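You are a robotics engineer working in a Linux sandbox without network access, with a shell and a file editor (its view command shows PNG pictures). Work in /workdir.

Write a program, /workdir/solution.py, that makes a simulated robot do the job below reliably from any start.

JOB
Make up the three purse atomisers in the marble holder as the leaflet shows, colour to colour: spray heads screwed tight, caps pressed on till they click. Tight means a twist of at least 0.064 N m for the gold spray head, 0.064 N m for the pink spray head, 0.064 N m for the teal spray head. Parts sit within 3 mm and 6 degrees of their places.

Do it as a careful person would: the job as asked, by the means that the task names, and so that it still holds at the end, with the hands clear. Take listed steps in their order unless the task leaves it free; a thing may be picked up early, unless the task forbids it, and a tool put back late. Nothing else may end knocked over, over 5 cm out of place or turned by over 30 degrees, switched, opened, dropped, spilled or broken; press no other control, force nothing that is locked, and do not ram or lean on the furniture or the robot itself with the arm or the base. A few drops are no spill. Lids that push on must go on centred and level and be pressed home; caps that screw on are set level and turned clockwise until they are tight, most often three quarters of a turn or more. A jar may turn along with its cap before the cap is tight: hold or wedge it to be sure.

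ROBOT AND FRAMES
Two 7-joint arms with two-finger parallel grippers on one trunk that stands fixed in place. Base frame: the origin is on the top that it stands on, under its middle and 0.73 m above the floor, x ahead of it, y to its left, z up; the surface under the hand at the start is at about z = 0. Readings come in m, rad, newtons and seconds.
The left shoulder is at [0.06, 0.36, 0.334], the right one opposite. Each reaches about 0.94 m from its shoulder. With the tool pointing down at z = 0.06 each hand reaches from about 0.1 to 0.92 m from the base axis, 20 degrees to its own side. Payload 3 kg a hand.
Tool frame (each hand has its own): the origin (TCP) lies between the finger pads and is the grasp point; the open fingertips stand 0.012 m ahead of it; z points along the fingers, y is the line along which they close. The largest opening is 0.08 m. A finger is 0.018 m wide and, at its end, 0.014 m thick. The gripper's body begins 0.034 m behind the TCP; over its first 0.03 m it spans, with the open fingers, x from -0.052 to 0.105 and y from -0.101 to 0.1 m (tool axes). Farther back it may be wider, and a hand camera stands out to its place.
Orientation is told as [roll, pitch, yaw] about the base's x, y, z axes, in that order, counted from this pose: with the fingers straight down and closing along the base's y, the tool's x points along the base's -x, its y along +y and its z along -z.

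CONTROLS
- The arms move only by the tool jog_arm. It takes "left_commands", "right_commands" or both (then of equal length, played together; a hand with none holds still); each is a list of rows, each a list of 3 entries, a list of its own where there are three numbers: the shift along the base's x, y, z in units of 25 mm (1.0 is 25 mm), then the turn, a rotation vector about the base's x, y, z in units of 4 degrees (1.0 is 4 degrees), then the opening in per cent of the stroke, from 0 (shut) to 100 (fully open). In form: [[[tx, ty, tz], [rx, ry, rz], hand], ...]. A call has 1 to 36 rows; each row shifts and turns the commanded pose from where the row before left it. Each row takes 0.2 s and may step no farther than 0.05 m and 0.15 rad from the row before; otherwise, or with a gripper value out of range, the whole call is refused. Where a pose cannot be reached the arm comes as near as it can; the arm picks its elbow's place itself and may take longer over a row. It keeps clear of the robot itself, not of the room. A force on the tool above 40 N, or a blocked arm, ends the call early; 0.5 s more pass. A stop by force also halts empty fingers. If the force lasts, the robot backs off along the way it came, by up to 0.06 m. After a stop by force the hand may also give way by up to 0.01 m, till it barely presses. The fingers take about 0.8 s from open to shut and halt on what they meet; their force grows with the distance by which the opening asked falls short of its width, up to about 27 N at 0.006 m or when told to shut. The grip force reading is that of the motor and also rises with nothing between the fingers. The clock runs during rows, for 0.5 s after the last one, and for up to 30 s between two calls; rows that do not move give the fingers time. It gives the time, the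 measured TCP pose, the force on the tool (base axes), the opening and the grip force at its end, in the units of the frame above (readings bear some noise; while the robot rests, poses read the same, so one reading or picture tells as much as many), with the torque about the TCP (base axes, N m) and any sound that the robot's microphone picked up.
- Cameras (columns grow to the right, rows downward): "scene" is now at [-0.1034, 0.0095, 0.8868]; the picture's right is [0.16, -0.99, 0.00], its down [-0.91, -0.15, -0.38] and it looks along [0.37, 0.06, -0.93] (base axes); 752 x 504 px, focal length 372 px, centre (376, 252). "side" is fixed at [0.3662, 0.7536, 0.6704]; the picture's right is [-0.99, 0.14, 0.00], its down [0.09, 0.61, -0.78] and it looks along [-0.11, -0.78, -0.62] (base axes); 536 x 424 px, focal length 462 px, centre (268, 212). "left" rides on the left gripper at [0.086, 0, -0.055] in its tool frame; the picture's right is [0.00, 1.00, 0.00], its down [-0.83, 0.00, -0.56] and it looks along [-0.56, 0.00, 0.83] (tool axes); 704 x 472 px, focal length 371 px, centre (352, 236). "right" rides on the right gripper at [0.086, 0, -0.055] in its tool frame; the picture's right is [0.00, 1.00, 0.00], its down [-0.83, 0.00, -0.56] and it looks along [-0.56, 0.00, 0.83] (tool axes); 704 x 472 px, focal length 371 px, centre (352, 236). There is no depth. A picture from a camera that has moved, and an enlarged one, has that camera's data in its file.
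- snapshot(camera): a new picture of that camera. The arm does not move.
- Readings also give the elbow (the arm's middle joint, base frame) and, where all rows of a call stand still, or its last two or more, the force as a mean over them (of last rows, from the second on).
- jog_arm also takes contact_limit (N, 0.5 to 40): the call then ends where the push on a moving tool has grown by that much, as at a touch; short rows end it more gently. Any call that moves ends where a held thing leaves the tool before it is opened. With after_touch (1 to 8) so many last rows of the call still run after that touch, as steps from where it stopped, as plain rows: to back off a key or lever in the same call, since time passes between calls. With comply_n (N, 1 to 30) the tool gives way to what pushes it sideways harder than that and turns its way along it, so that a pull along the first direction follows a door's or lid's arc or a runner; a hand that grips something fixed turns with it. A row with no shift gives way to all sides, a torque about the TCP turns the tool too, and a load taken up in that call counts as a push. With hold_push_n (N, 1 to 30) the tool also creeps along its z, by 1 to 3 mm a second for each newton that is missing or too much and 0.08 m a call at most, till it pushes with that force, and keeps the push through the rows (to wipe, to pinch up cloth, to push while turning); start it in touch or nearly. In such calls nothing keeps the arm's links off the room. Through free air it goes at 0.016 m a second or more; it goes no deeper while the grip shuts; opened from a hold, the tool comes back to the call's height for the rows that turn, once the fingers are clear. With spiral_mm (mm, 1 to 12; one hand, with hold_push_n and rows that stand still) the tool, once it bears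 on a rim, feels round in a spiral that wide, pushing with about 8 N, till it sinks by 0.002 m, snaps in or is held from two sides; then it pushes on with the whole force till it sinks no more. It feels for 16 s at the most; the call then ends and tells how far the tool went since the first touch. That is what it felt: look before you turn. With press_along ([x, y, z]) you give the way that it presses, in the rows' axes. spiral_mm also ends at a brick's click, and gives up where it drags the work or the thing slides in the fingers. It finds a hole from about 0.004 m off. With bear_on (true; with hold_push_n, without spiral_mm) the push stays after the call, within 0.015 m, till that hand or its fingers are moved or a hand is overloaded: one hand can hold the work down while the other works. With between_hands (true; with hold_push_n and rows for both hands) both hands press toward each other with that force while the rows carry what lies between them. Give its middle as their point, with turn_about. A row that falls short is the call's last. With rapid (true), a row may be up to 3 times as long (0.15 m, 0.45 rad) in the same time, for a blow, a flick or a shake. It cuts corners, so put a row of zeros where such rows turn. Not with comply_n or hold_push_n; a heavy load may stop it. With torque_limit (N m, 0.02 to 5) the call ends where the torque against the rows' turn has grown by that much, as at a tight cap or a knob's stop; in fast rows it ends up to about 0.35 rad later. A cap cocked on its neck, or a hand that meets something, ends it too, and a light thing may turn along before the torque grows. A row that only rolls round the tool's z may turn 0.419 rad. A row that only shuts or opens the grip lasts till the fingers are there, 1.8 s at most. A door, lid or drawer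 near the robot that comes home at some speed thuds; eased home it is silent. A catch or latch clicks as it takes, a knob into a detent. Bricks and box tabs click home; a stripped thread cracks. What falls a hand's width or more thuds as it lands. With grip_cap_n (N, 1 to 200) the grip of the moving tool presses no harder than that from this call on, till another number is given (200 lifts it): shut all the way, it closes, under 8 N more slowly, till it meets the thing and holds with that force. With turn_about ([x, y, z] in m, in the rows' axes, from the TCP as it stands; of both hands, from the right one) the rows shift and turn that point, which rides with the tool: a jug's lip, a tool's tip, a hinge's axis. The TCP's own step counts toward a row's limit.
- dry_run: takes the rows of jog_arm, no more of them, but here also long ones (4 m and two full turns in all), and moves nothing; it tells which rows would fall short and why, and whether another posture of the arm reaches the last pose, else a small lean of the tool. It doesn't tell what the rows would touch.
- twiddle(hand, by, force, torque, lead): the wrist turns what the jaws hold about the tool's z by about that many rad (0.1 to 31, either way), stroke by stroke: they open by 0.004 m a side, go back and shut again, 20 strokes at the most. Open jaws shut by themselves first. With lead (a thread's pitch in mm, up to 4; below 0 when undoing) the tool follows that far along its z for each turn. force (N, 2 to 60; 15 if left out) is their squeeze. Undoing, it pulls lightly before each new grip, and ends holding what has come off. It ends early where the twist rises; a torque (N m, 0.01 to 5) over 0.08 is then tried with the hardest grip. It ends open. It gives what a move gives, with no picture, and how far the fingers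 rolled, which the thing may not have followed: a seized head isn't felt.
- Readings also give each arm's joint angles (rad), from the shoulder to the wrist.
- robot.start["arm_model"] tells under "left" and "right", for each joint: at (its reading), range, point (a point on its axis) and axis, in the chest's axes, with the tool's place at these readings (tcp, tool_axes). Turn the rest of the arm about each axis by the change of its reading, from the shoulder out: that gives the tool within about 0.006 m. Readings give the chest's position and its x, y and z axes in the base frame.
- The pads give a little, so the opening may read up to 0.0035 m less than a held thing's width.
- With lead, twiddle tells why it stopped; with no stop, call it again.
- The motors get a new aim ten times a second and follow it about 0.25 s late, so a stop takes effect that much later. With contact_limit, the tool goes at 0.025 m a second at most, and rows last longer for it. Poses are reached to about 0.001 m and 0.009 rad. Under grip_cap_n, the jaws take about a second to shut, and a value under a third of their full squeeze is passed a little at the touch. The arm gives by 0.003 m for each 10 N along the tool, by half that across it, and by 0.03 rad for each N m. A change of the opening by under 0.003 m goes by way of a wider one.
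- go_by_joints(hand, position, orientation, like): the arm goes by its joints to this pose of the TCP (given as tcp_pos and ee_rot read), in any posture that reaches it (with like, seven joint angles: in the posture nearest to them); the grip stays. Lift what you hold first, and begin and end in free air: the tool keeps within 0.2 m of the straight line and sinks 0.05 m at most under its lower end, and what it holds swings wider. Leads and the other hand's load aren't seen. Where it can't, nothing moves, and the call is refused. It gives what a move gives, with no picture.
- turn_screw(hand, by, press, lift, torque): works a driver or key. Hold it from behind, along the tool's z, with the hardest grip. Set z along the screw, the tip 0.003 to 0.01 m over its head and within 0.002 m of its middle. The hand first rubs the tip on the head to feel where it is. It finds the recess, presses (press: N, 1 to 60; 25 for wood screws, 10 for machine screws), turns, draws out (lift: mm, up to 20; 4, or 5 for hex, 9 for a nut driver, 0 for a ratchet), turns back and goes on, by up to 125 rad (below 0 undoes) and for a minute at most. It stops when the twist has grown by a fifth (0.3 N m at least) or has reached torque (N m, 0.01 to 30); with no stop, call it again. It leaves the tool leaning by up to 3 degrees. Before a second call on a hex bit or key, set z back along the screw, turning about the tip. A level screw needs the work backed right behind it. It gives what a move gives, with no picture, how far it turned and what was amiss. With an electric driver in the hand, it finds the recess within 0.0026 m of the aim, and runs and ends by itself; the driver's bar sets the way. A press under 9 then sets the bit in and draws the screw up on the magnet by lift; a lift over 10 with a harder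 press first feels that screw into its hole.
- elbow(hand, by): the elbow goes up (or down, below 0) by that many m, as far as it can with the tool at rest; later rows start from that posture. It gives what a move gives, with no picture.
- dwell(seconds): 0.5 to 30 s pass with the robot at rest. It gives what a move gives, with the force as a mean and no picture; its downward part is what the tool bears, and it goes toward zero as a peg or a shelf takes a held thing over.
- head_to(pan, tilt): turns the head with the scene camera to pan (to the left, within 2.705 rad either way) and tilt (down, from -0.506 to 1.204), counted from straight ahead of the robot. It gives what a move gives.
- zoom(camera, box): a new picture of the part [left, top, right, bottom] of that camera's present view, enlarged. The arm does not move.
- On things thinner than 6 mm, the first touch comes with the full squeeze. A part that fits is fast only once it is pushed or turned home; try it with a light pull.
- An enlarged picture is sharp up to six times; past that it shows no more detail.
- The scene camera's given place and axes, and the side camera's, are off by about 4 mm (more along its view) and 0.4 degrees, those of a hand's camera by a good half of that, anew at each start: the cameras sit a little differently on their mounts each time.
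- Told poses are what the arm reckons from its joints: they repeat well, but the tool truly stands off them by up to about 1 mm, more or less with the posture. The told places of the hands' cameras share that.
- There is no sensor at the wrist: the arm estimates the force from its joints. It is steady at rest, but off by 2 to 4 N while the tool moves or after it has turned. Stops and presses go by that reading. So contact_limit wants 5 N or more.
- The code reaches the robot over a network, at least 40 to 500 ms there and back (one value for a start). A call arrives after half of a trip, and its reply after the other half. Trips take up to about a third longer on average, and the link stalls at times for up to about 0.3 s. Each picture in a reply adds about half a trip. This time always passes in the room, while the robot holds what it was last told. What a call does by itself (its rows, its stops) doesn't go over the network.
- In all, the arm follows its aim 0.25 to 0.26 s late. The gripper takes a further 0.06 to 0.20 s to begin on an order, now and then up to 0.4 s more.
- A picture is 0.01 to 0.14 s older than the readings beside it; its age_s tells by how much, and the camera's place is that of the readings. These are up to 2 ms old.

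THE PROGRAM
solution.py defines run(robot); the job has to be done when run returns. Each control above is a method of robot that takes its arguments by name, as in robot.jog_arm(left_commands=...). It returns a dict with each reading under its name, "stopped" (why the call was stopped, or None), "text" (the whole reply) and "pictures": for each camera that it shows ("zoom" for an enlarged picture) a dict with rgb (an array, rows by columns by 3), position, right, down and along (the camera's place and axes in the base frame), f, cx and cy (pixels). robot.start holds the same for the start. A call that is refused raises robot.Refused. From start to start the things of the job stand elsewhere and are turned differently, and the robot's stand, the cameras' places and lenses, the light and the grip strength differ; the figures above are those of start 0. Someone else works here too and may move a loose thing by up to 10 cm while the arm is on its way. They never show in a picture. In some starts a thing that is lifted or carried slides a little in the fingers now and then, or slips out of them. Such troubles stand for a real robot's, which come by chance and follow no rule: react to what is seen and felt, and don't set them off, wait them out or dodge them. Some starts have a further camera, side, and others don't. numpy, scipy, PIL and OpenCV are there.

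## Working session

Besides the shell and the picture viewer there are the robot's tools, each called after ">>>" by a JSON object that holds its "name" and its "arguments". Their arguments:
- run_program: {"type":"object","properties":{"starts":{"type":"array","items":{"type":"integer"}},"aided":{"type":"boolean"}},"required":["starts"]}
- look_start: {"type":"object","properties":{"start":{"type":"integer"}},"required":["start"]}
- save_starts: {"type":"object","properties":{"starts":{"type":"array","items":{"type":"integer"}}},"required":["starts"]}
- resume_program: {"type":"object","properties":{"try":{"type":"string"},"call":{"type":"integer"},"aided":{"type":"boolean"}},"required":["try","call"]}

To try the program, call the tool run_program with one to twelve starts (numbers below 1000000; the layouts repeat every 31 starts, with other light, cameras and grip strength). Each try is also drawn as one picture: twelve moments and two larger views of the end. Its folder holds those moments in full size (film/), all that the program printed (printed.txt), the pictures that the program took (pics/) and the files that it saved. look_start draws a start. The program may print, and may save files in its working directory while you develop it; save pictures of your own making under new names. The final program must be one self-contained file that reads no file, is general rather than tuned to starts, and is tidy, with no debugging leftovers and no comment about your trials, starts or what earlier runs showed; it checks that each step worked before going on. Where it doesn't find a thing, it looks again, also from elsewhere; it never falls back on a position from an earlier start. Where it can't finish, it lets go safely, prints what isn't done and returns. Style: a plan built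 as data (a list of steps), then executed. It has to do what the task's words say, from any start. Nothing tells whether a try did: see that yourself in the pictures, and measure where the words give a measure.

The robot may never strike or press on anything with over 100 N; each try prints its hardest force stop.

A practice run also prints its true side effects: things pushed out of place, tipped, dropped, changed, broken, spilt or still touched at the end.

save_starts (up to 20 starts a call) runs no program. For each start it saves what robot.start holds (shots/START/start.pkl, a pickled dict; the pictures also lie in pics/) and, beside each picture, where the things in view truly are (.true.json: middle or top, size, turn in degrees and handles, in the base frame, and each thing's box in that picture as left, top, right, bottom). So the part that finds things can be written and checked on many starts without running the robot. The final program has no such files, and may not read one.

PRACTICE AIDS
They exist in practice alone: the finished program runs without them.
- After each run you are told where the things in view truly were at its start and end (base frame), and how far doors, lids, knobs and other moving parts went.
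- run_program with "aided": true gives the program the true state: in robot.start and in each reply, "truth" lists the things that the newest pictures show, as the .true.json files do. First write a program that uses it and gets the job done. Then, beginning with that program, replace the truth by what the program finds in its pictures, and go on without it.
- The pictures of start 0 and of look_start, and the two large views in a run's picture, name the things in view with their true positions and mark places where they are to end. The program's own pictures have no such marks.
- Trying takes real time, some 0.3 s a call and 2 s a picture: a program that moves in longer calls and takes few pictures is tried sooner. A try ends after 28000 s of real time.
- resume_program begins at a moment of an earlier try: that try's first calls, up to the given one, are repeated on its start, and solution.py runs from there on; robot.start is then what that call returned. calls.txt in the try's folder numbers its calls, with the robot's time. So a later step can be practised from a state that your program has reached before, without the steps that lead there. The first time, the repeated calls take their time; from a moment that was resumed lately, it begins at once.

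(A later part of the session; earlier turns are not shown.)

```bash
cd /workdir; cat src/i_job.py
```

```text
# ---------------------------------------------------------------- the job

FIRM = (0.5 * MM, 0.3 * MM, 0.25 * MM, 0.3 * DEG, 0.3 * DEG, 0.5 * DEG)
SLID = (0.7 * MM, 0.3 * MM, 3 * MM, 0.3 * DEG, 0.5 * DEG, 0.5 * DEG)
SWUNG = (2 * MM, 0.3 * MM, 3 * MM, 0.3 * DEG, 3 * DEG, 0.5 * DEG)
# How a part may have moved in the fingers: slide (mm), swing (degrees), spread, and doubt of it.
HOLDS = [(0, 0, FIRM, 0), *((slide, 0, SLID, 0.05) for slide in (4, 8, 12, 16, -4)),
         *((slide, swing, SWUNG, 0.15) for swing in (0, 8, -8, 18, -18, 30, -30) for slide in (0, 8))]
IN_PLACE = (3 * MM, 3 * MM, 0.3 * MM, 0.05 * DEG, 0.05 * DEG, 2 * DEG)


class Job:
    """The steps of the job.  Each checks its outcome and raises Trouble if it is not right."""

    def __init__(self, robot):
        self.robot = robot
        self.cell = Cell(robot)
        self.survey = Survey(self.cell)
        self.grips = Grips(self.cell)
        self.clicked = dict.fromkeys(COLOURS, False)
        self.taken_from, self.in_doubt = None, False

    def holding(self):
        return next((arm for arm in self.cell.arms if arm.held), None)

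    def take(self, part, stations):
        """Looks at the part from close by, and grips it."""
        cell = self.cell
        station = cell.go_above(stations)
        if not station:
            raise Trouble(f"no arm reaches the {part.kind}")
        arm, expected = station.arm, part.pose
        if cell.hand_room(arm.pose, hand_balls(STROKE)) > 3 * MM:
            arm.set_fingers(STROKE)
        view = arm.look(carry(part.pose, part.corners), 8 * MM)
        share = refit(part, [view, part.view], cell.things(part), 7 * MM)
        share = max(share, pin_down(part, view, cell.things(part)))
        print("take", arm.side, six(inverse(expected) @ station.tool @ FINGERS_DOWN), round(share, 2)); compare(part); show(view, [part], "take", cell.things())  #DBG
        if share < 0.5:
            raise Trouble(f"the {part.kind} is not where it was seen")
        tool = part.pose @ inverse(expected) @ station.tool
        arm.asked = opening_for(part, station.grip)
        if cell.hand_room(tool, hand_balls(arm.asked), [part]) < 0:
            raise Trouble(f"the {part.kind} lies otherwise than it seemed")
        arm.settle(raised(tool, arm.pose[2, 3] - tool[2, 3] - 5 * MM))
        if arm.feel_down(arm.pose[2, 3] - tool[2, 3]) > 4 * MM:
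            cell.barred.append(station)
            raise Trouble(f"the fingers do not get down to the {part.kind}")
        arm.set_fingers(0, grip_cap_n=18 if part.kind == "refill" else 200)
        if arm.opening < 10 * MM:
            raise Trouble(f"the fingers did not close on the {part.kind}")
        cell.loose.remove(part)
        self.taken_from, closing = part.pose, arm.pose[:3, 1]
        if abs(closing @ part.pose[:3, 2]) < 0.1:       # the fingers have centred it
            part.pose = shift(closing * (closing @ (arm.pose[:3, 3] - part.middle))) @ part.pose
        arm.hold(part)

    def let_go(self, arm):
        arm.held = None
        arm.set_fingers(arm.opening + 0.011)

    def bring(self, arm, targets, but=()):
        """Brings the held part above one of the targets; gives the station there, if there is one."""
        stations = self.grips.stations([arm], arm.held, targets, inverse(arm.grasp), but, arm.balls())
        return self.cell.go_above(stations)

    def set_down(self, arm, targets):
        """Sets the held part down at one of the targets, else on a free spot or where it came from."""
        part = arm.held
        free_spots = [self.grips.resting_poses(part, lean) for lean in SET_DOWN_TILTS[part.kind]]
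        for poses in filter(None, [targets, *free_spots, [self.taken_from]]):
            station = self.bring(arm, poses)
            if station:
                if arm.feel_down(arm.pose[2, 3] - station.tool[2, 3] - 0.014) < 2 * MM:
                    arm.feel_down(0.03, 6, 1.2 * MM)
                self.let_go(arm)
                return self.survey.renew()
        raise Trouble(f"there is no room to set the {part.kind} down")

    def push(self, part):
        """Pushes a part that the fingers cannot get round away from what it lies against."""
        in_hole = part.kind == "refill" and tilt(part.pose) < 45 * DEG
        station = None if in_hole else self.cell.go_above(self.grips.pushing_ways(part))
        if not station:
            raise Trouble(f"no grip is found on the {part.kind}")
        arm = station.arm
        print("! pushing", part.kind, six(station.tool @ FINGERS_DOWN).round(), (station.push * 1000).round())  #DBG
        arm.set_fingers(0)
        if arm.feel_down(arm.pose[2, 3] - station.tool[2, 3]) < 4 * MM:
            arm.jog(shift(station.push) @ arm.pose, 4 * MM, contact_limit=10)
        self.cell.barred.append(station)
        self.survey.renew()

    def make_handy(self, part, colour):
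        """Moves a part that cannot be fitted from where it lies, or else the part in its way."""
        grips, wanted = self.grips, part
        ways = grips.carrying_ways(part, colour)
        neighbours = sorted(self.cell.loose, key=lambda other: length(other.middle - wanted.middle))[1:6]
        for count, other in enumerate(neighbours, 1):
            if not ways and (grips.fitting_ways(wanted, colour, but=neighbours[:count])
                             or grips.carrying_ways(wanted, colour, neighbours[:count])):
                part, ways = other, grips.carrying_ways(other)
        if not ways:
            return self.push(wanted)
        print("! moving", part.colour, part.kind, round(tilt(part.pose) / DEG), "to", round(tilt(ways[1][0]) / DEG), "lean", round(six(ways[0][0].grip @ FINGERS_DOWN)[4]))  #DBG
        self.take(part, ways[0])
        self.set_down(self.holding(), ways[1])

    def fetch(self, kind, colour):
        for _ in range(7):
            parts = sorted(self.survey.find(kind, colour, self.in_doubt), key=lambda part: tilt(part.pose))
            ways = [(stations, part) for part in parts if (stations := self.grips.fitting_ways(part, colour))]
            if ways:
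                stations, part = min(ways, key=lambda way: way[0][0].cost)
                return self.take(part, stations)
            self.make_handy(parts[0], colour)
        raise Trouble(f"the {kind} does not come to lie so that it can be fitted")

    def sight_held(self, arm, view):
        """Measures how the part sits in the fingers; it may have slid in them or, less likely, swung."""
        part, best = arm.held, (0, None)
        plumb = arm.pose @ turn(0, np.arctan2(-arm.pose[2, 0], -arm.pose[2, 2]), 0)
        for slide, swing, spread, doubt in HOLDS:
            guess = raised(arm.pose @ turn(0, swing * DEG, 0) @ arm.grasp, -slide * MM)
            pose, shares = fit_pose(part.shape, guess, [view], plumb, spread, 4 * MM, self.cell.things())
            best = max(best, (shares[0] - doubt, pose), key=lambda pair: pair[0])
            if best[0] > 0.82 - doubt:
                break
        print("held", round(float(best[0]), 2), slide, swing, six(inverse(part.pose) @ best[1]) if best[0] else 0)  #DBG
        if best[0] < 0.45:
            show(view, [part], "lost", self.cell.things())  #DBG
            raise Trouble(f"the {part.kind} is not seen in the fingers")
        if length((best[1] - part.pose)[:3, 3]) > 4 * MM: print("! slid", part.kind, six(inverse(part.pose) @ best[1]))  #DBG
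        part.pose = best[1]
        arm.hold(part)

    def align(self, arm, base, on_base):
        """Brings the held part just over its seat, given in the frame of the thing under it."""
        cell, part = self.cell, arm.held
        measures = MEASURES[part.kind]
        depth = measures.mouth - measures.seat
        pose = base.pose
        for _ in range(4):
            mouth = shift((pose @ on_base)[:2, 3], measures.mouth)
            view = arm.look(np.vstack([carry(part.pose, part.corners), carry(mouth, oblong(0, 0, 44, 44, -35))]))
            self.sight_held(arm, view)
            pose, shares = fit_pose(base.shape, raised(pose, base.pose[2, 3] - pose[2, 3]), [view], mouth,
                                    IN_PLACE, 5 * MM, [part, *cell.things(base)])
            seen = Thing(base.kind, base.colour, pose); print("base", shares); compare(part); compare(seen); show(view, [part, seen], "align", cell.things(base))  #DBG
            if shares[0] < 0.45:
                raise Trouble(f"the {base.kind} is not where it was seen")
            goal = raised(pose @ on_base @ inverse(arm.grasp), depth + 4 * MM)
            change = length((goal @ arm.grasp - part.pose)[:3, 3])
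            arm.settle(goal)
            print("change", round(change * 1000, 2), "miss", six(inverse(goal) @ arm.pose))  #DBG
            if change < 2 * MM:
                return
        raise Trouble(f"the {part.kind} does not come to rest over its seat")

    def insert(self, arm, colour, tool):
        """Lowers the held part onto its seat, and lets go once it has gone deep enough."""
        part = arm.held
        measures = MEASURES[part.kind]
        base = [self.cell.holder, *self.cell.stacks[colour]][measures.base]
        on_base = inverse(base.pose) @ tool @ arm.grasp
        if arm.feel_down(part.pose[2, 3] - measures.mouth - 0.018) > 3 * MM:
            raise Trouble(f"the {part.kind} met something above its seat")
        toward_camera = inverse(base.pose)[:3, :3] @ tool[:3, 0] * (1, 1, 0)    # the least certain way
        for offset in (0, 0, 0.8, -0.8, 1.6, -1.6):
            self.align(arm, base, shift(offset * MM * toward_camera / length(toward_camera)) @ on_base)
            start, arm.heard_click = arm.pose, False
            short = arm.sink(measures.mouth - measures.seat + 4 * MM)
            print("short", round(short * 1000, 1))  #DBG
            if short < measures.slack:
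                if part.kind == "cap":
                    arm.feel_down(short + 6 * MM, 15, 2 * MM)
                    self.clicked[colour] = arm.heard_click
                return self.let_go(arm)
            print("! stuck", part.kind, colour, round(short * 1000, 1))  #DBG
            arm.jog(start, 5 * MM)
        raise Trouble(f"the {part.kind} does not go home")

    def check_seat(self, arm, part, seat):
        """Lifts the empty hand a little, and looks whether the part is at its seat."""
        arm.jog(raised(arm.pose, 0.04), 0.015)
        part.pose = seat
        view = arm.look(carry(seat, part.corners), 5 * MM)
        pose, shares = fit_pose(part.shape, seat, [view], shift(part.middle),
                                (2 * MM, 2 * MM, 2 * MM, DEG, DEG, 2 * DEG), 4 * MM, self.cell.things(part))
        seen = Thing(part.kind, part.colour, pose); print("seat", shares, six(inverse(seat) @ pose)); compare(seen); show(view, [seen], "seat", self.cell.things(part))  #DBG
        if shares[0] < 0.4 or abs(pose[2, 3] - seat[2, 3]) > 3 * MM or tilt(pose) > 6 * DEG:
            raise Trouble(f"the {part.kind} is not seen at its seat")

    def fit(self, kind, colour):
        """Puts a part of that kind onto the stack of that colour."""
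        cell = self.cell
        self.put_away(but=part_key(kind, colour))
        if not self.holding():
            self.fetch(kind, colour)
        arm = self.holding()
        part, seat = arm.held, cell.seat(kind, colour)
        station = self.bring(arm, [seat], cell.stacks[colour])
        if not station:
            raise Trouble(f"the {kind} cannot be fitted as it is held")
        try:
            self.insert(arm, colour, station.tool)
        except Slipped:                     # it may have fallen into place
            print("! slipped over the seat")  #DBG
            arm.set_fingers(HEAD_OPENING)
        self.check_seat(arm, part, seat)
        cell.stacks[colour].append(part)

    def go_onto(self, part, height, hand):
        """Brings an empty hand down, centred on a fitted part, to that height over its underside."""
        cell = self.cell
        tools = tools_on(part.kind, [part.pose], shift(0, 0, height) @ FINGERS_DOWN)
        stations = cell.stations(cell.arms, tools, hand, cell.rises(tools, hand), but=cell.stacks[part.colour])
        stations.sort(key=lambda station: station.cost + length(station.above - station.arm.q) / 4)
        station = cell.go_above(stations)
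        if not station:
            raise Trouble(f"no arm reaches the {part.kind}")
        arm = station.arm
        view = arm.look(carry(part.pose, part.corners), 5 * MM)
        pose, shares = fit_pose(part.shape, part.pose, [view], shift(part.middle), IN_PLACE, 5 * MM, cell.things(part))
        seen = Thing(part.kind, part.colour, pose); print("onto", shares, arm.q); compare(seen); show(view, [seen], "onto", self.cell.things(part))  #DBG
        if shares[0] < 0.45:
            raise Trouble(f"the {part.kind} is not where it was seen")
        tool = pose @ inverse(part.pose) @ station.tool
        arm.asked = HEAD_OPENING if part.kind == "head" else 0
        arm.settle(raised(tool, arm.pose[2, 3] - tool[2, 3]))
        if arm.feel_down(arm.pose[2, 3] - tool[2, 3]) > 2 * MM:
            raise Trouble(f"the fingers met something beside the {part.kind}")
        return arm

    def screw(self, colour):
        """Turns the head till the twist stays; for more leverage its wide skirt is gripped."""
        head = self.cell.stacks[colour][2]
        hand = swept(hand_balls(HEAD_OPENING), np.linspace(0, TWIST_STROKE, 7))
        for height in (0.026, 0.0165):
            arm = self.go_onto(head, height, hand)
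            for _ in range(9):
                text = arm.read(self.robot.twiddle(hand=arm.side, by=TWIST_STROKE, force=20,
                                                   torque=TWIST, lead=PITCH_MM))["text"]
                if "rose to the torque" in text and float(re.search(r"rolled: (\S+)", text)[1]) < 0.4:
                    return self.check_seat(arm, head, raised(self.cell.seat("head", colour), -3 * MM))
        raise Trouble("the head does not get tight")

    def press(self, colour):
        """Presses on a cap that has not clicked while it was set on."""
        if self.clicked[colour]:
            return
        print("! pressing")  #DBG
        cap = self.cell.stacks[colour][3]
        arm = self.go_onto(cap, 0.057, hand_balls(0))
        arm.heard_click = False
        left_over = arm.feel_down(0.018, 22, 1.5 * MM)
        if not arm.heard_click and left_over > 11 * MM:
            raise Trouble("the cap does not click")
        self.check_seat(arm, cap, cap.pose)

    def recover(self):
        """Opens empty hands, sets down what is held, and finds everything anew."""
        for arm in self.cell.arms:
            if not arm.held and arm.asked < 0.03:
                arm.set_fingers(arm.opening + 0.012)
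        if self.survey.calibrated:
            self.survey.renew()

    def put_away(self, but=None):
        arm = self.holding()
        if arm and (arm.held.kind, arm.held.colour) != but:
            self.set_down(arm, None)

    def clear_hands(self):
        self.put_away()
        self.cell.park_both()

    def look_over_table(self):
        self.survey.calibrate()
        self.survey.renew()

    def attempt(self, step):
        """Does a step, with fresh looks between the attempts; gives None, or why it failed."""
        reason = None
        for count in range(ATTEMPTS):
            self.in_doubt = count > 0 and count % 2 == 0
            try:
                if count:
                    self.recover()
                if count % 2 == 0:
                    self.put_away()
                print("==", step.name, STATE["calls"])  #DBG
                return step.action(self, *step.arguments)
            except (Trouble, self.robot.Refused) as trouble:
                reason = str(trouble)
                print("!", STATE["calls"], step.name, reason)  #DBG
        return reason


# ---------------------------------------------------------------- the plan

ATTEMPTS = 8
TWIST = 0.085           # N m; a head is tight from 0.064 on
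TWIST_STROKE = 1.6      # rad
PITCH_MM = 2
HEAD_OPENING = 0.04


@dataclass
class Step:
    name: str
    action: object
    arguments: tuple = ()
    colour: str = None      # the atomiser it belongs to; without one, all later steps need it


def make_plan():
    plan = [Step("look over the table", Job.look_over_table)]
    for kind, colour in itertools.product(KINDS, COLOURS):
        plan.append(Step(f"fit the {kind} of the {colour} atomiser", Job.fit, (kind, colour), colour))
        if kind == "head":
            plan.append(Step(f"screw the {colour} head tight", Job.screw, (colour,), colour))
        if kind == "cap":
            plan.append(Step(f"press the {colour} cap till it clicks", Job.press, (colour,), colour))
    return plan


def run(robot):
    job = Job(robot)
    failed = set()
    for step in make_plan():
        reason = "an earlier step failed" if failed & {None, step.colour} else job.attempt(step)
        if reason:
            failed.add(step.colour)
            print(f"Not done: {step.name} ({reason}).")
    reason = job.attempt(Step("clear the hands", Job.clear_hands))
    if reason:
        print(f"Not done: clear the hands ({reason}).")
    elif not failed:
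        print("All three atomisers are made up.")
```

```bash
cd /workdir; cat src/h_grips.py
```

```text
# ---------------------------------------------------------------- choosing grips

@dataclass(frozen=True)
class Measures:
    """How a kind of part is gripped, and where it goes."""
    grip: float             # height of the pads' middle on the part, when gripped from above
    slant_grip: float       # the same for a slanting grip
    seat: float             # height of its underside over the table when it is set in
    mouth: float            # height at which its underside begins to enter
    slack: float            # how far above the seat it may be let go
    base: int               # what it is aligned with: 0 the holder, 1 the case, 3 the head
    most_lean: float        # degrees that the fingers may be off its axis when it is set in


MEASURES = {"case": Measures(0.047, 0.046, 0.008, 0.030, 0.003, 0, 20),
            "refill": Measures(0.073, 0.071, 0.012, 0.078, 0.016, 1, 55),
            "head": Measures(0.023, 0.0265, 0.071, 0.096, 0.002, 1, 55),
            "cap": Measures(0.024, 0.022, 0.080, 0.1125, 0.005, 3, 55)}
PADS = 3 * MM           # their middle lies so far ahead of the tool's origin
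FITTING_LEANS = (0, 10, 20, -15, 30, 47, 40, 55, 25, 35)        # the seat stays in the camera's view
CARRYING_LEANS = (0, 180, *(side * lean for lean in (20, 30, 35, 40, 47, 55, 70, 90, 110, 125, 135, 145, 155)
                            for side in (1, -1)))
SET_DOWN_TILTS = {"case": (0, 90), "refill": (0, 90), "head": (0, 101), "cap": (0, 90, 108)}


def grip_at(height, lean, spin=0):
    """The tool's pose in a part's frame; a positive lean brings the camera toward its underside."""
    return turn(0, 0, spin * DEG) @ shift(0, 0, height) @ turn(0, -lean * DEG, 0) @ FINGERS_DOWN @ shift(0, 0, -PADS)


def grips_on(kind, leans):
    """Grips square to a part's axis, each with its cost.  A case can be taken by its round neck, too."""
    measures, grips = MEASURES[kind], []
    for rank, lean in enumerate(leans):
        height = measures.grip if lean == 0 else measures.slant_grip if abs(lean) < 120 else 12 * MM
        if kind in ("case", "refill") and 60 < abs(lean) < 120:
            grips += [(rank / 2 + 3, grip_at(end, lean)) for end in (0.012, height + 0.005)]
            height = 0.035
        grips.append((rank / 2, grip_at(height, lean)))
        if kind == "case" and abs(lean) <= 20:
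            grips += [(rank / 2 + 4, grip_at(0.07 + abs(lean) * 0.1 * MM, lean, spin)) for spin in range(0, 90, 15)]
    return grips


def skew_grips(part):
    """Grips aslant or end to end, each with its cost; they only serve to move a lying part."""
    skews = {"case": (15,), "refill": (15, 30, 45)}.get(part.kind, range(15, 91, 15))
    heights = (0.015, 0.035, 0.05) if part.kind == "case" else (0.015, 0.04, 0.065) if part.kind == "refill" else (0.019,)
    return [(14 + skew % 90 / 10 + abs(lean) / 20,
             grip_at(height, way) @ turn(0, 0, side * skew * DEG) @ turn(0, lean * DEG, 0))
            for skew, side, way, lean, height in itertools.product(skews, (1, -1), (90, -90), (0, -22, 22, 42), heights)]


def opening_for(part, grip):
    """An opening that leaves a little room on both sides of the part."""
    between = balls((-11, 0, 11), range(-45, 46), range(-18, 15, 4), 0)[:, :3]
    inside = between[part.distance(carry(part.pose @ grip, between)) < 0.5 * MM]
    return min(2 * np.abs(inside[:, 1]).max(initial=0) + 10 * MM, STROKE)


def tools_on(kind, poses, grip):
    """Tool poses with that grip on a part at any of the poses, the fingers closing about level."""
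    spins = [turn(0, 0, spin * DEG) for spin in range(0, 360, 90 if kind == "case" else 15)]
    tools = (np.array(poses)[:, None] @ np.array(spins) @ grip).reshape(-1, 4, 4)
    return tools[(tools[:, 2, 2] < 0.05) & (np.abs(tools[:, 2, 1]) < 0.45)]


class Grips:
    """Finds grips with which an arm can both take a part and put it down."""

    def __init__(self, cell):
        self.cell = cell

    def stations(self, arms, part, poses, grip, but, load=None):
        """Stations for a part at any of the poses.  Near the table the grip may be a little higher."""
        tools = tools_on(part.kind, poses, grip)
        if not len(tools):
            return []
        low = carry(tools @ inverse(grip), 0.025 * UP)[:, 2] < 0.024
        tools = np.vstack([tools, *(raised(tools[low], rise * MM) for rise in (2.5, 5, 6.5))])
        costs = np.r_[np.zeros(len(low)), np.repeat((1, 2, 3.5), low.sum())] + 8 * np.abs(tools[:, 2, 1])
        hand = hand_balls(opening_for(part, grip))
        rises = self.cell.rises(tools, hand if load is None else load)
        return self.cell.stations(arms, tools, hand, rises, costs, but)

    def ways(self, part, sources, targets, grips, but, target_but):
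        """Stations at the sources whose arm and grip also serve a target, the best first."""
        found = []
        for cost, grip in sorted(grips, key=lambda pair: pair[0]):
            if not targets or found and found[0].cost < 3 + cost:
                break
            takes = self.stations(self.cell.arms, part, sources, grip, [part, *but])
            arms = [arm for arm in self.cell.arms if any(take.arm is arm for take in takes)]
            puts = self.stations(arms, part, targets, grip, [part, *target_but]) if arms else []
            put_costs = {put.arm: put.cost for put in reversed(puts)}
            found += [replace(take, grip=grip, cost=take.cost + put_costs[take.arm] + cost)
                      for take in takes if take.arm in put_costs]
            found.sort(key=lambda take: take.cost)
        return found

    def fitting_ways(self, part, colour, poses=None, but=()):
        cell = self.cell
        grips = grips_on(part.kind, [lean for lean in FITTING_LEANS if lean <= MEASURES[part.kind].most_lean])
        return self.ways(part, poses or [part.pose], [cell.seat(part.kind, colour)], grips,
                         but, [*but, *cell.stacks[colour]])

    def resting_poses(self, part, lean):
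        """Poses with that tilt in which the part could be set down where the table is freest."""
        grid = np.array(list(itertools.product(np.arange(0.18, 0.5, 0.02), np.arange(-0.34, 0.36, 0.02), [0.03])))
        free = self.cell.freedom(grid, part)
        poses = []
        for _ in range(4):
            spot = grid[free.argmax()]
            free = np.minimum(free, length(grid - spot))
            for yaw in range(0, 360 if lean else 90 if part.kind == "case" else 30, 30):
                pose = turn(0, 0, yaw * DEG) @ turn(0, lean * DEG, 0)
                poses.append(shift(spot[:2], -carry(pose, part.corners)[:, 2].min()) @ pose)
        return poses

    def carrying_ways(self, part, colour=None, but=()):
        """Stations to take the part from, and poses to set it down in: upright if that can be.

        With a colour, poses are preferred from which it can be fitted to that atomiser.
        """
        slope = tilt(part.pose) / DEG
        grips = grips_on(part.kind, sorted(CARRYING_LEANS, key=lambda lean: abs(abs(lean) - slope)))
        grips += skew_grips(part) if 50 < slope < 130 else []
        for lean in SET_DOWN_TILTS[part.kind]:
            targets = self.resting_poses(part, lean)
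            handy = self.fitting_ways(part, colour, targets)[:16] if colour else []
            targets = [take.tool @ inverse(take.grip) for take in handy] or targets
            takes = self.ways(part, [part.pose], targets, grips, but, ())
            if takes:
                return takes, targets
        return None

    def pushing_ways(self, part):
        """Stations for shut fingers beside a part, from which it can be pushed onto freer ground."""
        cell, hand = self.cell, hand_balls(0)
        filling = load_balls(part, part.pose)[:, :3]
        along = turn(0, 0, heading(part.pose[:, 2]))
        spots = carry(shift(part.middle[:2], 0) @ along, balls(range(-66, 67, 3), range(-45, 46, 3), (9,), 0)[:, :3])
        ways, options = circle(60, 0, 24), []
        for spot in spots[np.abs(part.distance(spots) - 0.017) < 4 * MM]:
            touched = filling[length(filling - spot).argmin()]
            aimed = ways @ (touched - spot) > 0.65 * length(ways) * length(touched - spot)
            gains = [np.minimum(cell.freedom(touched + share * ways, part), 0.06) - cell.freedom(touched[None], part)
                     for share in (0.2, 0.5, 0.8)]
            gain = np.where(aimed & (np.min(gains, axis=0) > -MM), gains[-1], 0)
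            for yaw, lean, roll in itertools.product(range(0, 360, 90), (0, 20, -20, -40), (0, 25, -25)):
                if gain.max() > 5 * MM:
                    tool = (shift(spot) @ along @ turn(0, 0, yaw * DEG) @ turn(roll * DEG, lean * DEG, 0)
                            @ FINGERS_DOWN @ shift(0, 0, -8 * MM))
                    lowest = (carry(tool, hand[:, :3])[:, 2] - hand[:, 3]).min()
                    options.append((raised(tool, 3 * MM - lowest), ways[gain.argmax()],
                                    (abs(lean) + abs(roll)) / 20 - 150 * gain.max()))
        if not options:
            return []
        tools, pushes, costs = (np.array(column) for column in zip(*options))
        for share in (0, 1, 0.33, 0.67):
            moved = tools.copy()
            moved[:, :3, 3] += share * pushes
            clear = cell.hand_room(moved, hand, [part]) > 3 * MM
            tools, pushes, costs = tools[clear], pushes[clear], costs[clear]
        stations = cell.stations(cell.arms, tools, hand, cell.rises(tools, hand), costs)
        return [replace(station, push=pushes[station.number]) for station in stations]
```

```bash
cd /workdir; cat src/e_arm.py src/f_cell.py
```

```text
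# ---------------------------------------------------------------- the arms

HAND_CAMERA = np.array([[0, -0.8275, -0.5614, 0.086], [1, 0, 0, 0], [0, -0.5614, 0.8275, -0.055], [0, 0, 0, 1]])
STROKE = 0.08
UNTWISTED = np.array([9, 9, 2.2, 9, 2.2, 9, 9])     # the joints are not used beyond this


def balls(xs, ys, zs, radius):
    """A grid of balls from measures in mm, as rows of x, y, z, radius."""
    return np.array(list(itertools.product(xs, ys, zs, [radius]))) * MM


def hand_balls(opening):
    """Balls that fill the fingers, the palm, the cameras and the flange, in the tool's frame."""
    gap = opening / MM / 2

    def both(*ys):
        return [side * (gap + y) for side in (-1, 1) for y in ys]

    return np.vstack([
        balls((-5.5, 0, 5.5), both(3.5, 12), (-3, 8.5), 3.5), balls((-4, 4), both(14), (-11,), 6),
        balls((-3, 3), both(18.5), (-21, -30), 8), balls((-11, 11), np.linspace(-93, 93, 19), (-42,), 8),
        balls((0,), np.linspace(-78, 78, 9), (-62,), 26), balls((0,), np.linspace(-74, 74, 7), (-85,), 31),
        balls((-46, -35), (-10, 0, 10), (-49, -62, -77), 7), balls((89,), (-5, 5), (-66,), 19),
        balls((66,), (0,), (-78,), 10), balls((46,), (0,), (-86,), 12),
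        balls((0,), (-55, 0, 55), (-135,), 46)])


def load_balls(part, grasp):
    """Balls that fill a part, in the frame of the tool that holds it."""
    radius, height = length(part.corners[:, :2]).max(), part.corners[:, 2].max()
    along = np.linspace(0.7 * radius, height - 0.7 * radius, 6)
    return np.c_[carry(grasp, along[:, None] * UP), np.full(len(along), radius)]


def swept(hand, angles):
    """The hand's balls at all these angles of roll."""
    return np.vstack([np.c_[carry(turn(0, 0, angle), hand[:, :3]), hand[:, 3]] for angle in angles])


class Chain:
    """Kinematics of one arm; all methods take stacks of postures."""

    def __init__(self, model, chest):
        self.at, self.axes = np.array(model["at"]), np.array(model["axis"])
        self.axes /= length(self.axes)[:, None]
        self.low, self.high = np.clip(np.array(model["range"]).T, -UNTWISTED, UNTWISTED)
        self.points = np.array(model["point"]) + chest
        self.tool = shift(np.array(model["tcp"]) + chest)
        self.tool[:3, :3] = Rotation.from_matrix(np.array(model["tool_axes"]).T).as_matrix()
        self.cross = np.array([np.cross(np.eye(3), axis) for axis in self.axes])
        _, shoulder, upper, elbow, _, wrist, flange = self.points
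        forearm = self.axes[4] * np.sign(self.axes[4] @ (elbow - wrist))
        back = -self.tool[:3, 2]
        body = [(1, shoulder - drop * UP, 0.062) for drop in (0.08, 0.15)]
        body += [(1, shoulder + side * self.axes[1], 0.062) for side in (-0.075, -0.025, 0.025, 0.075)]
        body += [(2, shoulder + share * (upper - shoulder), 0.066) for share in (0.25, 0.45, 0.65, 0.85)]
        body += [(3, elbow + side * self.axes[3], 0.062) for side in (-0.055, 0, 0.055)]
        body += [(4, wrist + way * forearm, 0.06) for way in (0.34, 0.28, 0.22)]
        body += [(5, wrist + way * forearm + side * out * self.axes[5], 0.045)
                 for side in (-1, 1) for way, out in ((0.16, 0.045), (0.11, 0.065), (0.06, 0.075), (0, 0.08))]
        body += [(6, wrist, 0.058)] + [(6, flange + way * back, 0.05) for way in (0.06, 0.1, 0.145)]
        self.ball_links, self.ball_points, self.ball_radii = (np.array(column) for column in zip(*body))

    def links(self, q):
        """How far each of the eight links has moved from the model's posture."""
        angles = (q - self.at)[..., None, None]
        turns = np.eye(3) + np.sin(angles) * self.cross + (1 - np.cos(angles)) * (self.cross @ self.cross)
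        links = np.tile(np.eye(4), (len(q), 8, 1, 1))
        links[:, 1:, :3, :3] = turns
        links[:, 1:, :3, 3] = self.points - (turns @ self.points[..., None])[..., 0]
        for k in range(2, 8):
            links[:, k] = links[:, k - 1] @ links[:, k]
        return links

    def tool_poses(self, q):
        return self.links(q)[:, 7] @ self.tool

    def ball_centres(self, q):
        links = self.links(q)[:, self.ball_links]
        return (links[..., :3, :3] @ self.ball_points[..., None])[..., 0] + links[..., :3, 3]

    def slack(self, q):
        """How far the posture is from the nearest end of a joint's range."""
        return np.minimum(q - self.low, self.high - q).min(axis=-1)

    def strain(self, q):
        """Per joint, the dislike of twisted links and of the ends of the range."""
        return (np.array([0.02, 0.05, 0.15, 0, 0.1, 0, 0]) * q ** 2
                + np.exp((self.low - q) / 0.15) + np.exp((q - self.high) / 0.15))

    def solve(self, goals, q, rounds=12, easing=0):
        """Postures near q for the tool poses, and which of them get there.

        The first `easing` rounds also move the elbow toward less strain.
        """
        for k in range(rounds + easing):
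            links = self.links(q)
            tool = links[:, 7] @ self.tool
            axes = (links[:, :7, :3, :3] @ self.axes[..., None])[..., 0]
            points = (links[:, :7, :3, :3] @ self.points[..., None])[..., 0] + links[:, :7, :3, 3]
            rates = np.concatenate([np.cross(axes, tool[:, None, :3, 3] - points), 0.3 * axes], axis=2)
            jacobian = rates.transpose(0, 2, 1)
            miss = np.c_[goals[..., :3, 3] - tool[:, :3, 3], 0.3 * turn_between(tool, goals)]
            ease = np.clip((self.strain(q - 0.01) - self.strain(q + 0.01)) * 15, -0.15, 0.15) * (k < easing)
            damping = (1e-5 + 0.05 * length(miss) ** 2)[:, None, None] * np.eye(6)
            step = ease + (rates @ np.linalg.solve(jacobian @ rates + damping,
                                                   miss[..., None] - jacobian @ ease[..., None]))[..., 0]
            step /= np.maximum(1, np.abs(step).max(axis=1, keepdims=True) / 0.4)
            q = np.clip(q + step, self.low, self.high)
        return q, (length(miss) < 0.3 * MM) & (self.slack(q) > 0.04)


class Arm:
    """One arm: its newest readings and its plain moves."""

    def __init__(self, robot, side):
        self.robot, self.side = robot, side
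        self.chain = Chain(robot.start["arm_model"][side], np.array(robot.start["chest position"]))
        self.lens = View(robot.start["pictures"][side])
        self.mount, self.white = np.eye(4), np.ones(3)
        self.held = self.grasp = None       # the part in the fingers, and its pose in the tool's frame
        self.heard_click = False
        self.read(robot.start)
        self.asked = self.opening

    def read(self, reply):
        def reading(name):
            return np.array(reply[f"{self.side}_{name}"], float)

        spin = Rotation.from_euler("xyz", reading("ee_rot")).as_rotvec()
        self.pose = shift(reading("tcp_pos")) @ turn(spin) @ FINGERS_DOWN
        self.q, self.opening = reading("joint angles"), float(reading("opening"))
        self.heard_click |= bool(re.search("heard:.*(snap|click)", reply["text"]))
        if self.held and (self.opening < 8 * MM or "left the tool" in reply["text"]):
            self.held = None
            raise Slipped("the part has slipped out of the fingers")
        if self.held:
            self.held.pose = self.pose @ self.grasp
        return reply

    def hold(self, part):
        """Notes that the part, at its present pose, rides with the tool."""
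        self.held, self.grasp = part, inverse(self.pose) @ part.pose

    def balls(self):
        """Balls that fill the hand and what it holds, in the tool's frame."""
        hand = hand_balls(max(self.opening, self.asked))
        return np.vstack([hand, load_balls(self.held, self.grasp)]) if self.held else hand

    def row(self, step=(0, 0, 0), spin=(0, 0, 0)):
        return [[float(v) / 0.025 for v in step], [float(v) / (4 * DEG) for v in spin],
                float(np.clip(100 * self.asked / STROKE, 0, 100))]

    def rows(self, start, goal, stride=0.025):
        """Rows along the straight line between two tool poses."""
        step, spin = goal[:3, 3] - start[:3, 3], turn_between(start, goal)
        count = int(max(length(step) / stride, length(spin) / 0.12)) + 1
        return [self.row(step / count, spin / count)] * count

    def play(self, rows, **options):
        for first in range(0, len(rows), 36):
            reply = self.read(self.robot.jog_arm(**{f"{self.side}_commands": rows[first:first + 36]}, **options))
            if reply["stopped"]:
                break
        return reply

    def jog(self, goal, stride=0.025, **options):
        return self.play(self.rows(self.pose, goal, stride) + [self.row()], **options)

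    def can_reach(self, goal):
        verdict = self.robot.dry_run(**{f"{self.side}_commands": self.rows(self.pose, goal, 0.012)[:36]})["text"]
        if "would fall short" in verdict: print(verdict)  #DBG
        return "would fall short" not in verdict

    def settle(self, goal):
        """Goes to a nearby pose from a little above, since the arm ignores very small steps."""
        above = raised(goal, 3 * MM)
        for _ in range(3):
            self.play(self.rows(self.pose, above) + self.rows(above, goal, 1.6 * MM) + [self.row()])
            if length(goal[:2, 3] - self.pose[:2, 3]) < 0.35 * MM:
                break

    def feel_down(self, way, limit=8, stride=5 * MM):
        """Goes straight down until the way ends or a push is felt; gives the way left over."""
        goal = raised(self.pose, -way)
        self.jog(goal, stride, contact_limit=limit)
        return self.pose[2, 3] - goal[2, 3]

    def sink(self, depth):
        """Lowers a held part gently, going on after a touch while it sinks; gives the depth left."""
        while depth > 1.5 * MM:
            before, depth = depth, self.feel_down(depth + 3 * MM, 7, 2.5 * MM) - 3 * MM
            if before - depth < 1.5 * MM:
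                break
        return depth

    def set_fingers(self, opening, **options):
        self.asked = opening
        return self.play([self.row()] * 2, **options)

    def swing(self, q):
        """Goes to the posture by the joints or, where that is refused, along the tool's way to it."""
        way = self.chain.tool_poses(np.linspace(self.q, q, 12))
        angles = Rotation.from_matrix((way[-1] @ FINGERS_DOWN)[:3, :3]).as_euler("xyz")
        try:
            return self.read(self.robot.go_by_joints(hand=self.side, position=way[-1, :3, 3].tolist(),
                                                     orientation=angles.tolist(), like=q.tolist()))
        except self.robot.Refused:
            print("! refused", self.side, q.round(2), self.q, sys.exc_info()[1])  #DBG
            rows = [row for start, end in zip([self.pose, *way[1:]], way[1:]) for row in self.rows(start, end)]
            return self.play(rows + [self.row()])

    def stray(self, q):
        """How far the arm's links are from where they would be in that posture."""
        centres = self.chain.ball_centres(np.array([q, self.q]))[:, self.chain.ball_links > 1]
        return max(length(centres[0] - centres[1]).max(), 0.1 * abs(q[6] - self.q[6]))

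    def look(self, points=None, margin=0.0):
        """A picture from the hand, enlarged round the points if there are any."""
        if points is None:
            picture = self.robot.snapshot(camera=self.side)["pictures"][self.side]
        else:
            seen = carry(inverse(self.pose @ HAND_CAMERA @ self.mount), points)
            flat = self.lens.flatten(np.vstack([seen - (margin, margin, 0), seen + (margin, margin, 0)]))
            picture = self.robot.zoom(camera=self.side, box=box_round(flat, self.lens.size))["pictures"]["zoom"]
        camera = dict(zip(("right", "down", "along", "position"), (self.pose @ HAND_CAMERA)[:3].T))
        fingers = Thing("fingers", None, self.pose, fingers_shape(self.opening))
        return View({**picture, **camera}, self.mount, self.white, [fingers])


def box_round(pixels, size, most=4):
    """A box in a picture's proportions round the pixels, to be enlarged at most so many times."""
    low, high = pixels.min(axis=0) - 12, pixels.max(axis=0) + 12
    half = np.clip(((high - low) / size).max(), 1 / most, 1) * size / 2
    middle = np.clip((low + high) / 2, half, size - half)
    return [int(v) for v in np.r_[middle - half, middle + half]]


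# ---------------------------------------------------------------- the table, and moves that keep clear of it

# Resting postures with the hand beside the table; they differ in how the shoulder is turned.
PARKED = np.array([[0.1, -0.6, -0.65, 2.3, -0.35, 1.5, 0], [0.6, -0.8, -0.9, 2.2, -0.55, 1.6, 0],
                   [1.1, -0.8, -1.1, 2.1, -0.6, 1.6, 0], [-0.4, -0.5, -0.25, 2.3, -0.15, 1.45, 0]])
NEAREST_WALL = 0.655


@dataclass
class Station:
    """A tool pose that an arm reaches straight down from a posture above it."""
    arm: Arm
    tool: np.ndarray
    above: np.ndarray
    parked: np.ndarray      # the other arm's posture meanwhile
    cost: float
    number: int             # which of the proposed tool poses it is
    grip: np.ndarray = None     # the tool's pose on the part that it takes
    push: np.ndarray = None     # or the way along which it pushes the part


class Cell:
    """The two arms and what is known of the things on the table."""

    def __init__(self, robot):
        self.robot = robot
        self.arms = [Arm(robot, "left"), Arm(robot, "right")]
        self.fixtures = [Thing("mast", None, np.eye(4))]
        self.fixtures += [Thing("arm foot", None, shift(arm.chain.points[0, :2], 0)) for arm in self.arms]
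        self.holder = self.leaflet = None
        self.boards, self.loose = [], []
        self.stacks = {colour: [] for colour in COLOURS}       # the parts fitted so far
        self.barred = []        # stations that an arm could not get to
        self.random = np.random.default_rng(0)

    def fitted(self):
        return [part for stack in self.stacks.values() for part in stack]

    def carried(self):
        return [arm.held for arm in self.arms if arm.held]

    def seat(self, kind, colour):
        """The pose at which a part of that kind is set into the holder."""
        return self.holder.pose @ shift(np.array(SOCKETS[colour]) * MM, MEASURES[kind].seat)

    def place_holder(self, pose):
        """Notes the holder's pose; the parts in it go along."""
        for part in self.fitted():
            part.pose = pose @ inverse(self.holder.pose) @ part.pose
        self.holder = Thing("holder", None, pose)

    def filled_holder(self):
        """The shape of the holder with the parts in it."""
        inward = inverse(self.holder.pose)
        pieces = [Solid(piece.paint if piece.paint in COLOURS else None, carry(inward @ part.pose, piece.corners))
                  for part in self.fitted() for piece in part.solids]
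        return [*self.holder.shape, *pieces]

    def things(self, *but):
        everything = [*self.fixtures, self.holder, self.leaflet, *self.boards, *self.loose, *self.fitted()]
        return [thing for thing in everything if thing and thing not in but]

    def room(self, centres, radii, but=()):
        """For each set of balls, its least distance to the table, the wall and the things."""
        wall = max(NEAREST_WALL, self.leaflet.pose[0, 3] + 0.18 if self.leaflet else 0)
        least = np.minimum(centres[..., 2] - radii + 2 * MM, wall - centres[..., 0] - radii)
        for thing in self.things(*but):
            near = length(centres - thing.middle) < thing.radius + radii + 0.03
            if near.any():
                gaps = thing.distance(centres[near]) - np.broadcast_to(radii, near.shape)[near]
                least[near] = np.minimum(least[near], gaps)
        return np.minimum(least.min(axis=-1), 0.03)

    def freedom(self, points, part):
        """How far the points are from all things but the part, and from the edge of the work area."""
        x, y = points[..., 0], points[..., 1]
        return np.min([x, 0.66 - x, 0.46 - np.abs(y), *(thing.distance(points) for thing in self.things(part))], axis=0)

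    def hand_room(self, tools, hand, but=()):
        return self.room(carry(tools, hand[:, :3]), hand[:, 3], but)

    def arm_room(self, arm, q, others):
        """The links' least distance to things and robot, per posture and posture of the other arm."""
        def whole(arm, q):
            hand = np.vstack([balls((0,), (-70, 0, 70), (-70,), 40), balls((89,), (0,), (-66,), 22),
                              balls((0,), (0,), (-10,), 40), balls((0,), (-50, 50), (-135,), 46)])
            centres = np.concatenate([arm.chain.ball_centres(q), carry(arm.chain.tool_poses(q), hand[:, :3])], axis=1)
            return centres, np.r_[arm.chain.ball_radii, hand[:, 3]], np.r_[arm.chain.ball_links, [7] * len(hand)]

        def gap(first, first_radii, second, second_radii):
            apart = length(first[:, :, None] - second[:, None]) - first_radii[:, None] - second_radii
            return apart.min(axis=(1, 2))

        centres, radii, links = whole(arm, q)
        other_centres = whole(self.other(arm), others)[0]
        outer, inner, moving = links >= 6, links <= 2, (links >= 2) & (links <= 6)
        own = np.minimum(self.room(centres[:, moving], radii[moving]),
                         gap(centres[:, outer], radii[outer], centres[:, inner], radii[inner]))
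        return np.column_stack([np.minimum(own, gap(centres, radii, other[None], radii + 11 * MM))
                                for other in other_centres])

    def other(self, arm):
        return self.arms[1 - self.arms.index(arm)]

    def postures(self, arm, tools):
        """Postures that reach the tool poses, with the number of the pose that each one reaches."""
        seeds = np.array([[0, bend, twist, 2.3, 0, 1.0, roll] for roll in (-2.4, 0.8)
                          for bend, twist in ((0, 0), (-0.9, 1.4), (-0.9, -1.4), (0.9, 1.4), (0.9, -1.4))])
        which = np.repeat(np.arange(len(tools)), len(seeds))
        q = np.tile(seeds, (len(tools), 1))
        way = tools[which, :3, 3] - arm.chain.points[0]
        q[:, 0] = heading(way.T) * arm.chain.axes[0, 2] - q[:, 2]
        q, reached = arm.chain.solve(tools[which], q, rounds=6, easing=34)
        return q[reached], which[reached]

    def rises(self, tools, hand):
        """How far the hand must go up from each tool pose to be higher than all the parts."""
        highest = max([0.09] + [carry(part.pose, part.corners)[:, 2].max() for part in self.loose + self.fitted()])
        lowest = (carry(tools, hand[:, :3])[..., 2] - hand[:, 3]).min(axis=-1)
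        return np.maximum(highest + 0.02 - lowest, 0)

    def stations(self, arms, tools, hand, rises, costs=0, but=()):
        """The tool poses that can be reached straight down from so far above, the best first."""
        room = self.hand_room(tools, hand, but)
        for share in np.linspace(0, 1, 11)[1:]:
            clear = room > 3 * MM
            room[clear] = np.minimum(room[clear], self.hand_room(raised(tools, share * rises)[clear], hand, but))
        costs = np.asarray(costs) + 8 * MM / np.maximum(room, MM)
        chosen = [k for k in np.argsort(costs) if room[k] > 3 * MM][:60]
        found = []
        for arm in arms if chosen else ():
            q, which = self.postures(arm, tools[chosen])
            which = np.array(chosen)[which]
            worst = np.zeros((len(q), len(PARKED)))
            for share in np.linspace(0, 1, 5) if len(q) else ():
                q, reached = arm.chain.solve(raised(tools, share * rises)[which], q, rounds=5)
                gap = self.arm_room(arm, q, PARKED)
                cost = arm.chain.strain(q).sum(axis=1)[:, None] + 12 * MM / np.maximum(gap, MM)
                worst = np.maximum(worst, np.where(reached[:, None] & (gap > 3 * MM), cost, np.inf))
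            worst += 0.2 * (np.abs(PARKED[:, 0] - self.other(arm).q[0]) > 0.2) + 0.05 * np.abs(PARKED[:, 0])
            for k in np.unique(which[np.isfinite(worst.min(axis=1))]):
                options = np.where(which[:, None] == k, worst, np.inf)
                best, parked = np.unravel_index(options.argmin(), options.shape)
                found.append(Station(arm, tools[k], q[best], PARKED[parked], costs[k] + options.min(), k))
        return sorted(filter(self.allows, found), key=lambda station: station.cost)

    def way_is_clear(self, arm, start, end):
        """Whether the straight way in the joints keeps as high and as clear as its ends allow."""
        q = np.linspace(start, end, int(np.abs(end - start).max() / 0.04) + 3)
        tools, hand = arm.chain.tool_poses(q), arm.balls()
        rises = self.rises(tools, hand)
        if rises.max() > max(rises[0], rises[-1]) + 8 * MM or rises[-1] > 0.03:
            return False
        room = np.minimum(self.hand_room(tools, hand), self.arm_room(arm, q, self.other(arm).q[None])[:, 0])
        return room.min() > min(12 * MM, room[0] - MM, max(room[-1] - MM, 2 * MM))

    def routes(self, arm, goal):
        """Clear lists of postures that lead to the goal, the simplest first."""
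        def lifted(q, rise):
            return arm.chain.solve(raised(arm.chain.tool_poses(q[None]), rise), q[None])[0][0]

        def candidates():
            halfway = (arm.q + goal) / 2
            yield []
            for rise in (0.03, 0.08, 0.16):
                yield [lifted(halfway, rise)]
            for rise in (0.06, 0.15):
                yield [lifted(arm.q, rise), lifted(goal, rise)]
            yield [PARKED[0]]
            for spread in np.linspace(0.2, 0.9, 80):
                detour = np.clip(self.random.normal(halfway, spread), arm.chain.low + 0.15, arm.chain.high - 0.15)
                yield [detour]
                yield [lifted(arm.q, 0.08), detour, lifted(goal, 0.08)]

        for stops in candidates():
            if all(self.way_is_clear(arm, a, b) for a, b in zip([arm.q, *stops], [*stops, goal])):
                yield [*stops, goal]

    def travel(self, arm, goal):
        """Takes the arm up and then to the posture through free air; tells whether it got there."""
        rise = self.rises(arm.pose, arm.balls())
        if rise > 3 * MM:
            arm.jog(raised(arm.pose, rise), 0.015)
        for _ in range(4):
            stops = [arm.q, *next(self.routes(arm, goal), [])]
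            legs = [q for start, end in zip(stops, stops[1:])
                    for q in np.linspace(start, end, int(np.abs(end - start)[:6].max() / 1.3) + 2)[1:]]
            for q in legs:
                before = arm.q
                if re.search("passed its limit|blocked", arm.swing(q)["text"]):
                    self.fixtures.append(Thing("obstacle", None, arm.pose))
                    arm.swing(before)
                    raise Trouble(f"the {arm.side} arm met something on its way")
                if arm.stray(q) > 0.05:
                    print("! strayed", arm.side, arm.stray(q), q.round(2), arm.q)  #DBG
                    break
            else:
                return bool(legs)
        return False

    def park(self, arm, posture=PARKED[0]):
        """Takes the arm to a resting posture; if need be, the other arm makes way first."""
        if np.abs(arm.q - posture)[:6].max() < 0.15 or self.travel(arm, posture):
            return
        if not (self.travel(self.other(arm), PARKED[0]) and self.travel(arm, posture)):
            raise Trouble(f"the {arm.side} arm finds no way to its resting place")

    def park_both(self, posture=PARKED[0]):
        for arm in sorted(self.arms, key=lambda arm: abs(arm.pose[1, 3])):
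            self.park(arm, posture)

    def go_above(self, stations):
        """Goes above the first station from which the arm can really come down, if there is one."""
        for station in itertools.islice(filter(self.allows, stations), 10):
            arm = station.arm
            self.park(self.other(arm), station.parked)
            if self.travel(arm, station.above) and arm.can_reach(station.tool):
                return station
            print("! barred", arm.side, six(station.tool @ FINGERS_DOWN), station.above.round(2))  #DBG
            self.barred.append(station)
        return None

    def allows(self, station):
        """Whether no station like this one has proved to be out of reach."""
        return not any(other.arm is station.arm and length((other.tool - station.tool)[:3, 3]) < 6 * MM
                       and length(turn_between(other.tool, station.tool)) < 10 * DEG for other in self.barred)
```

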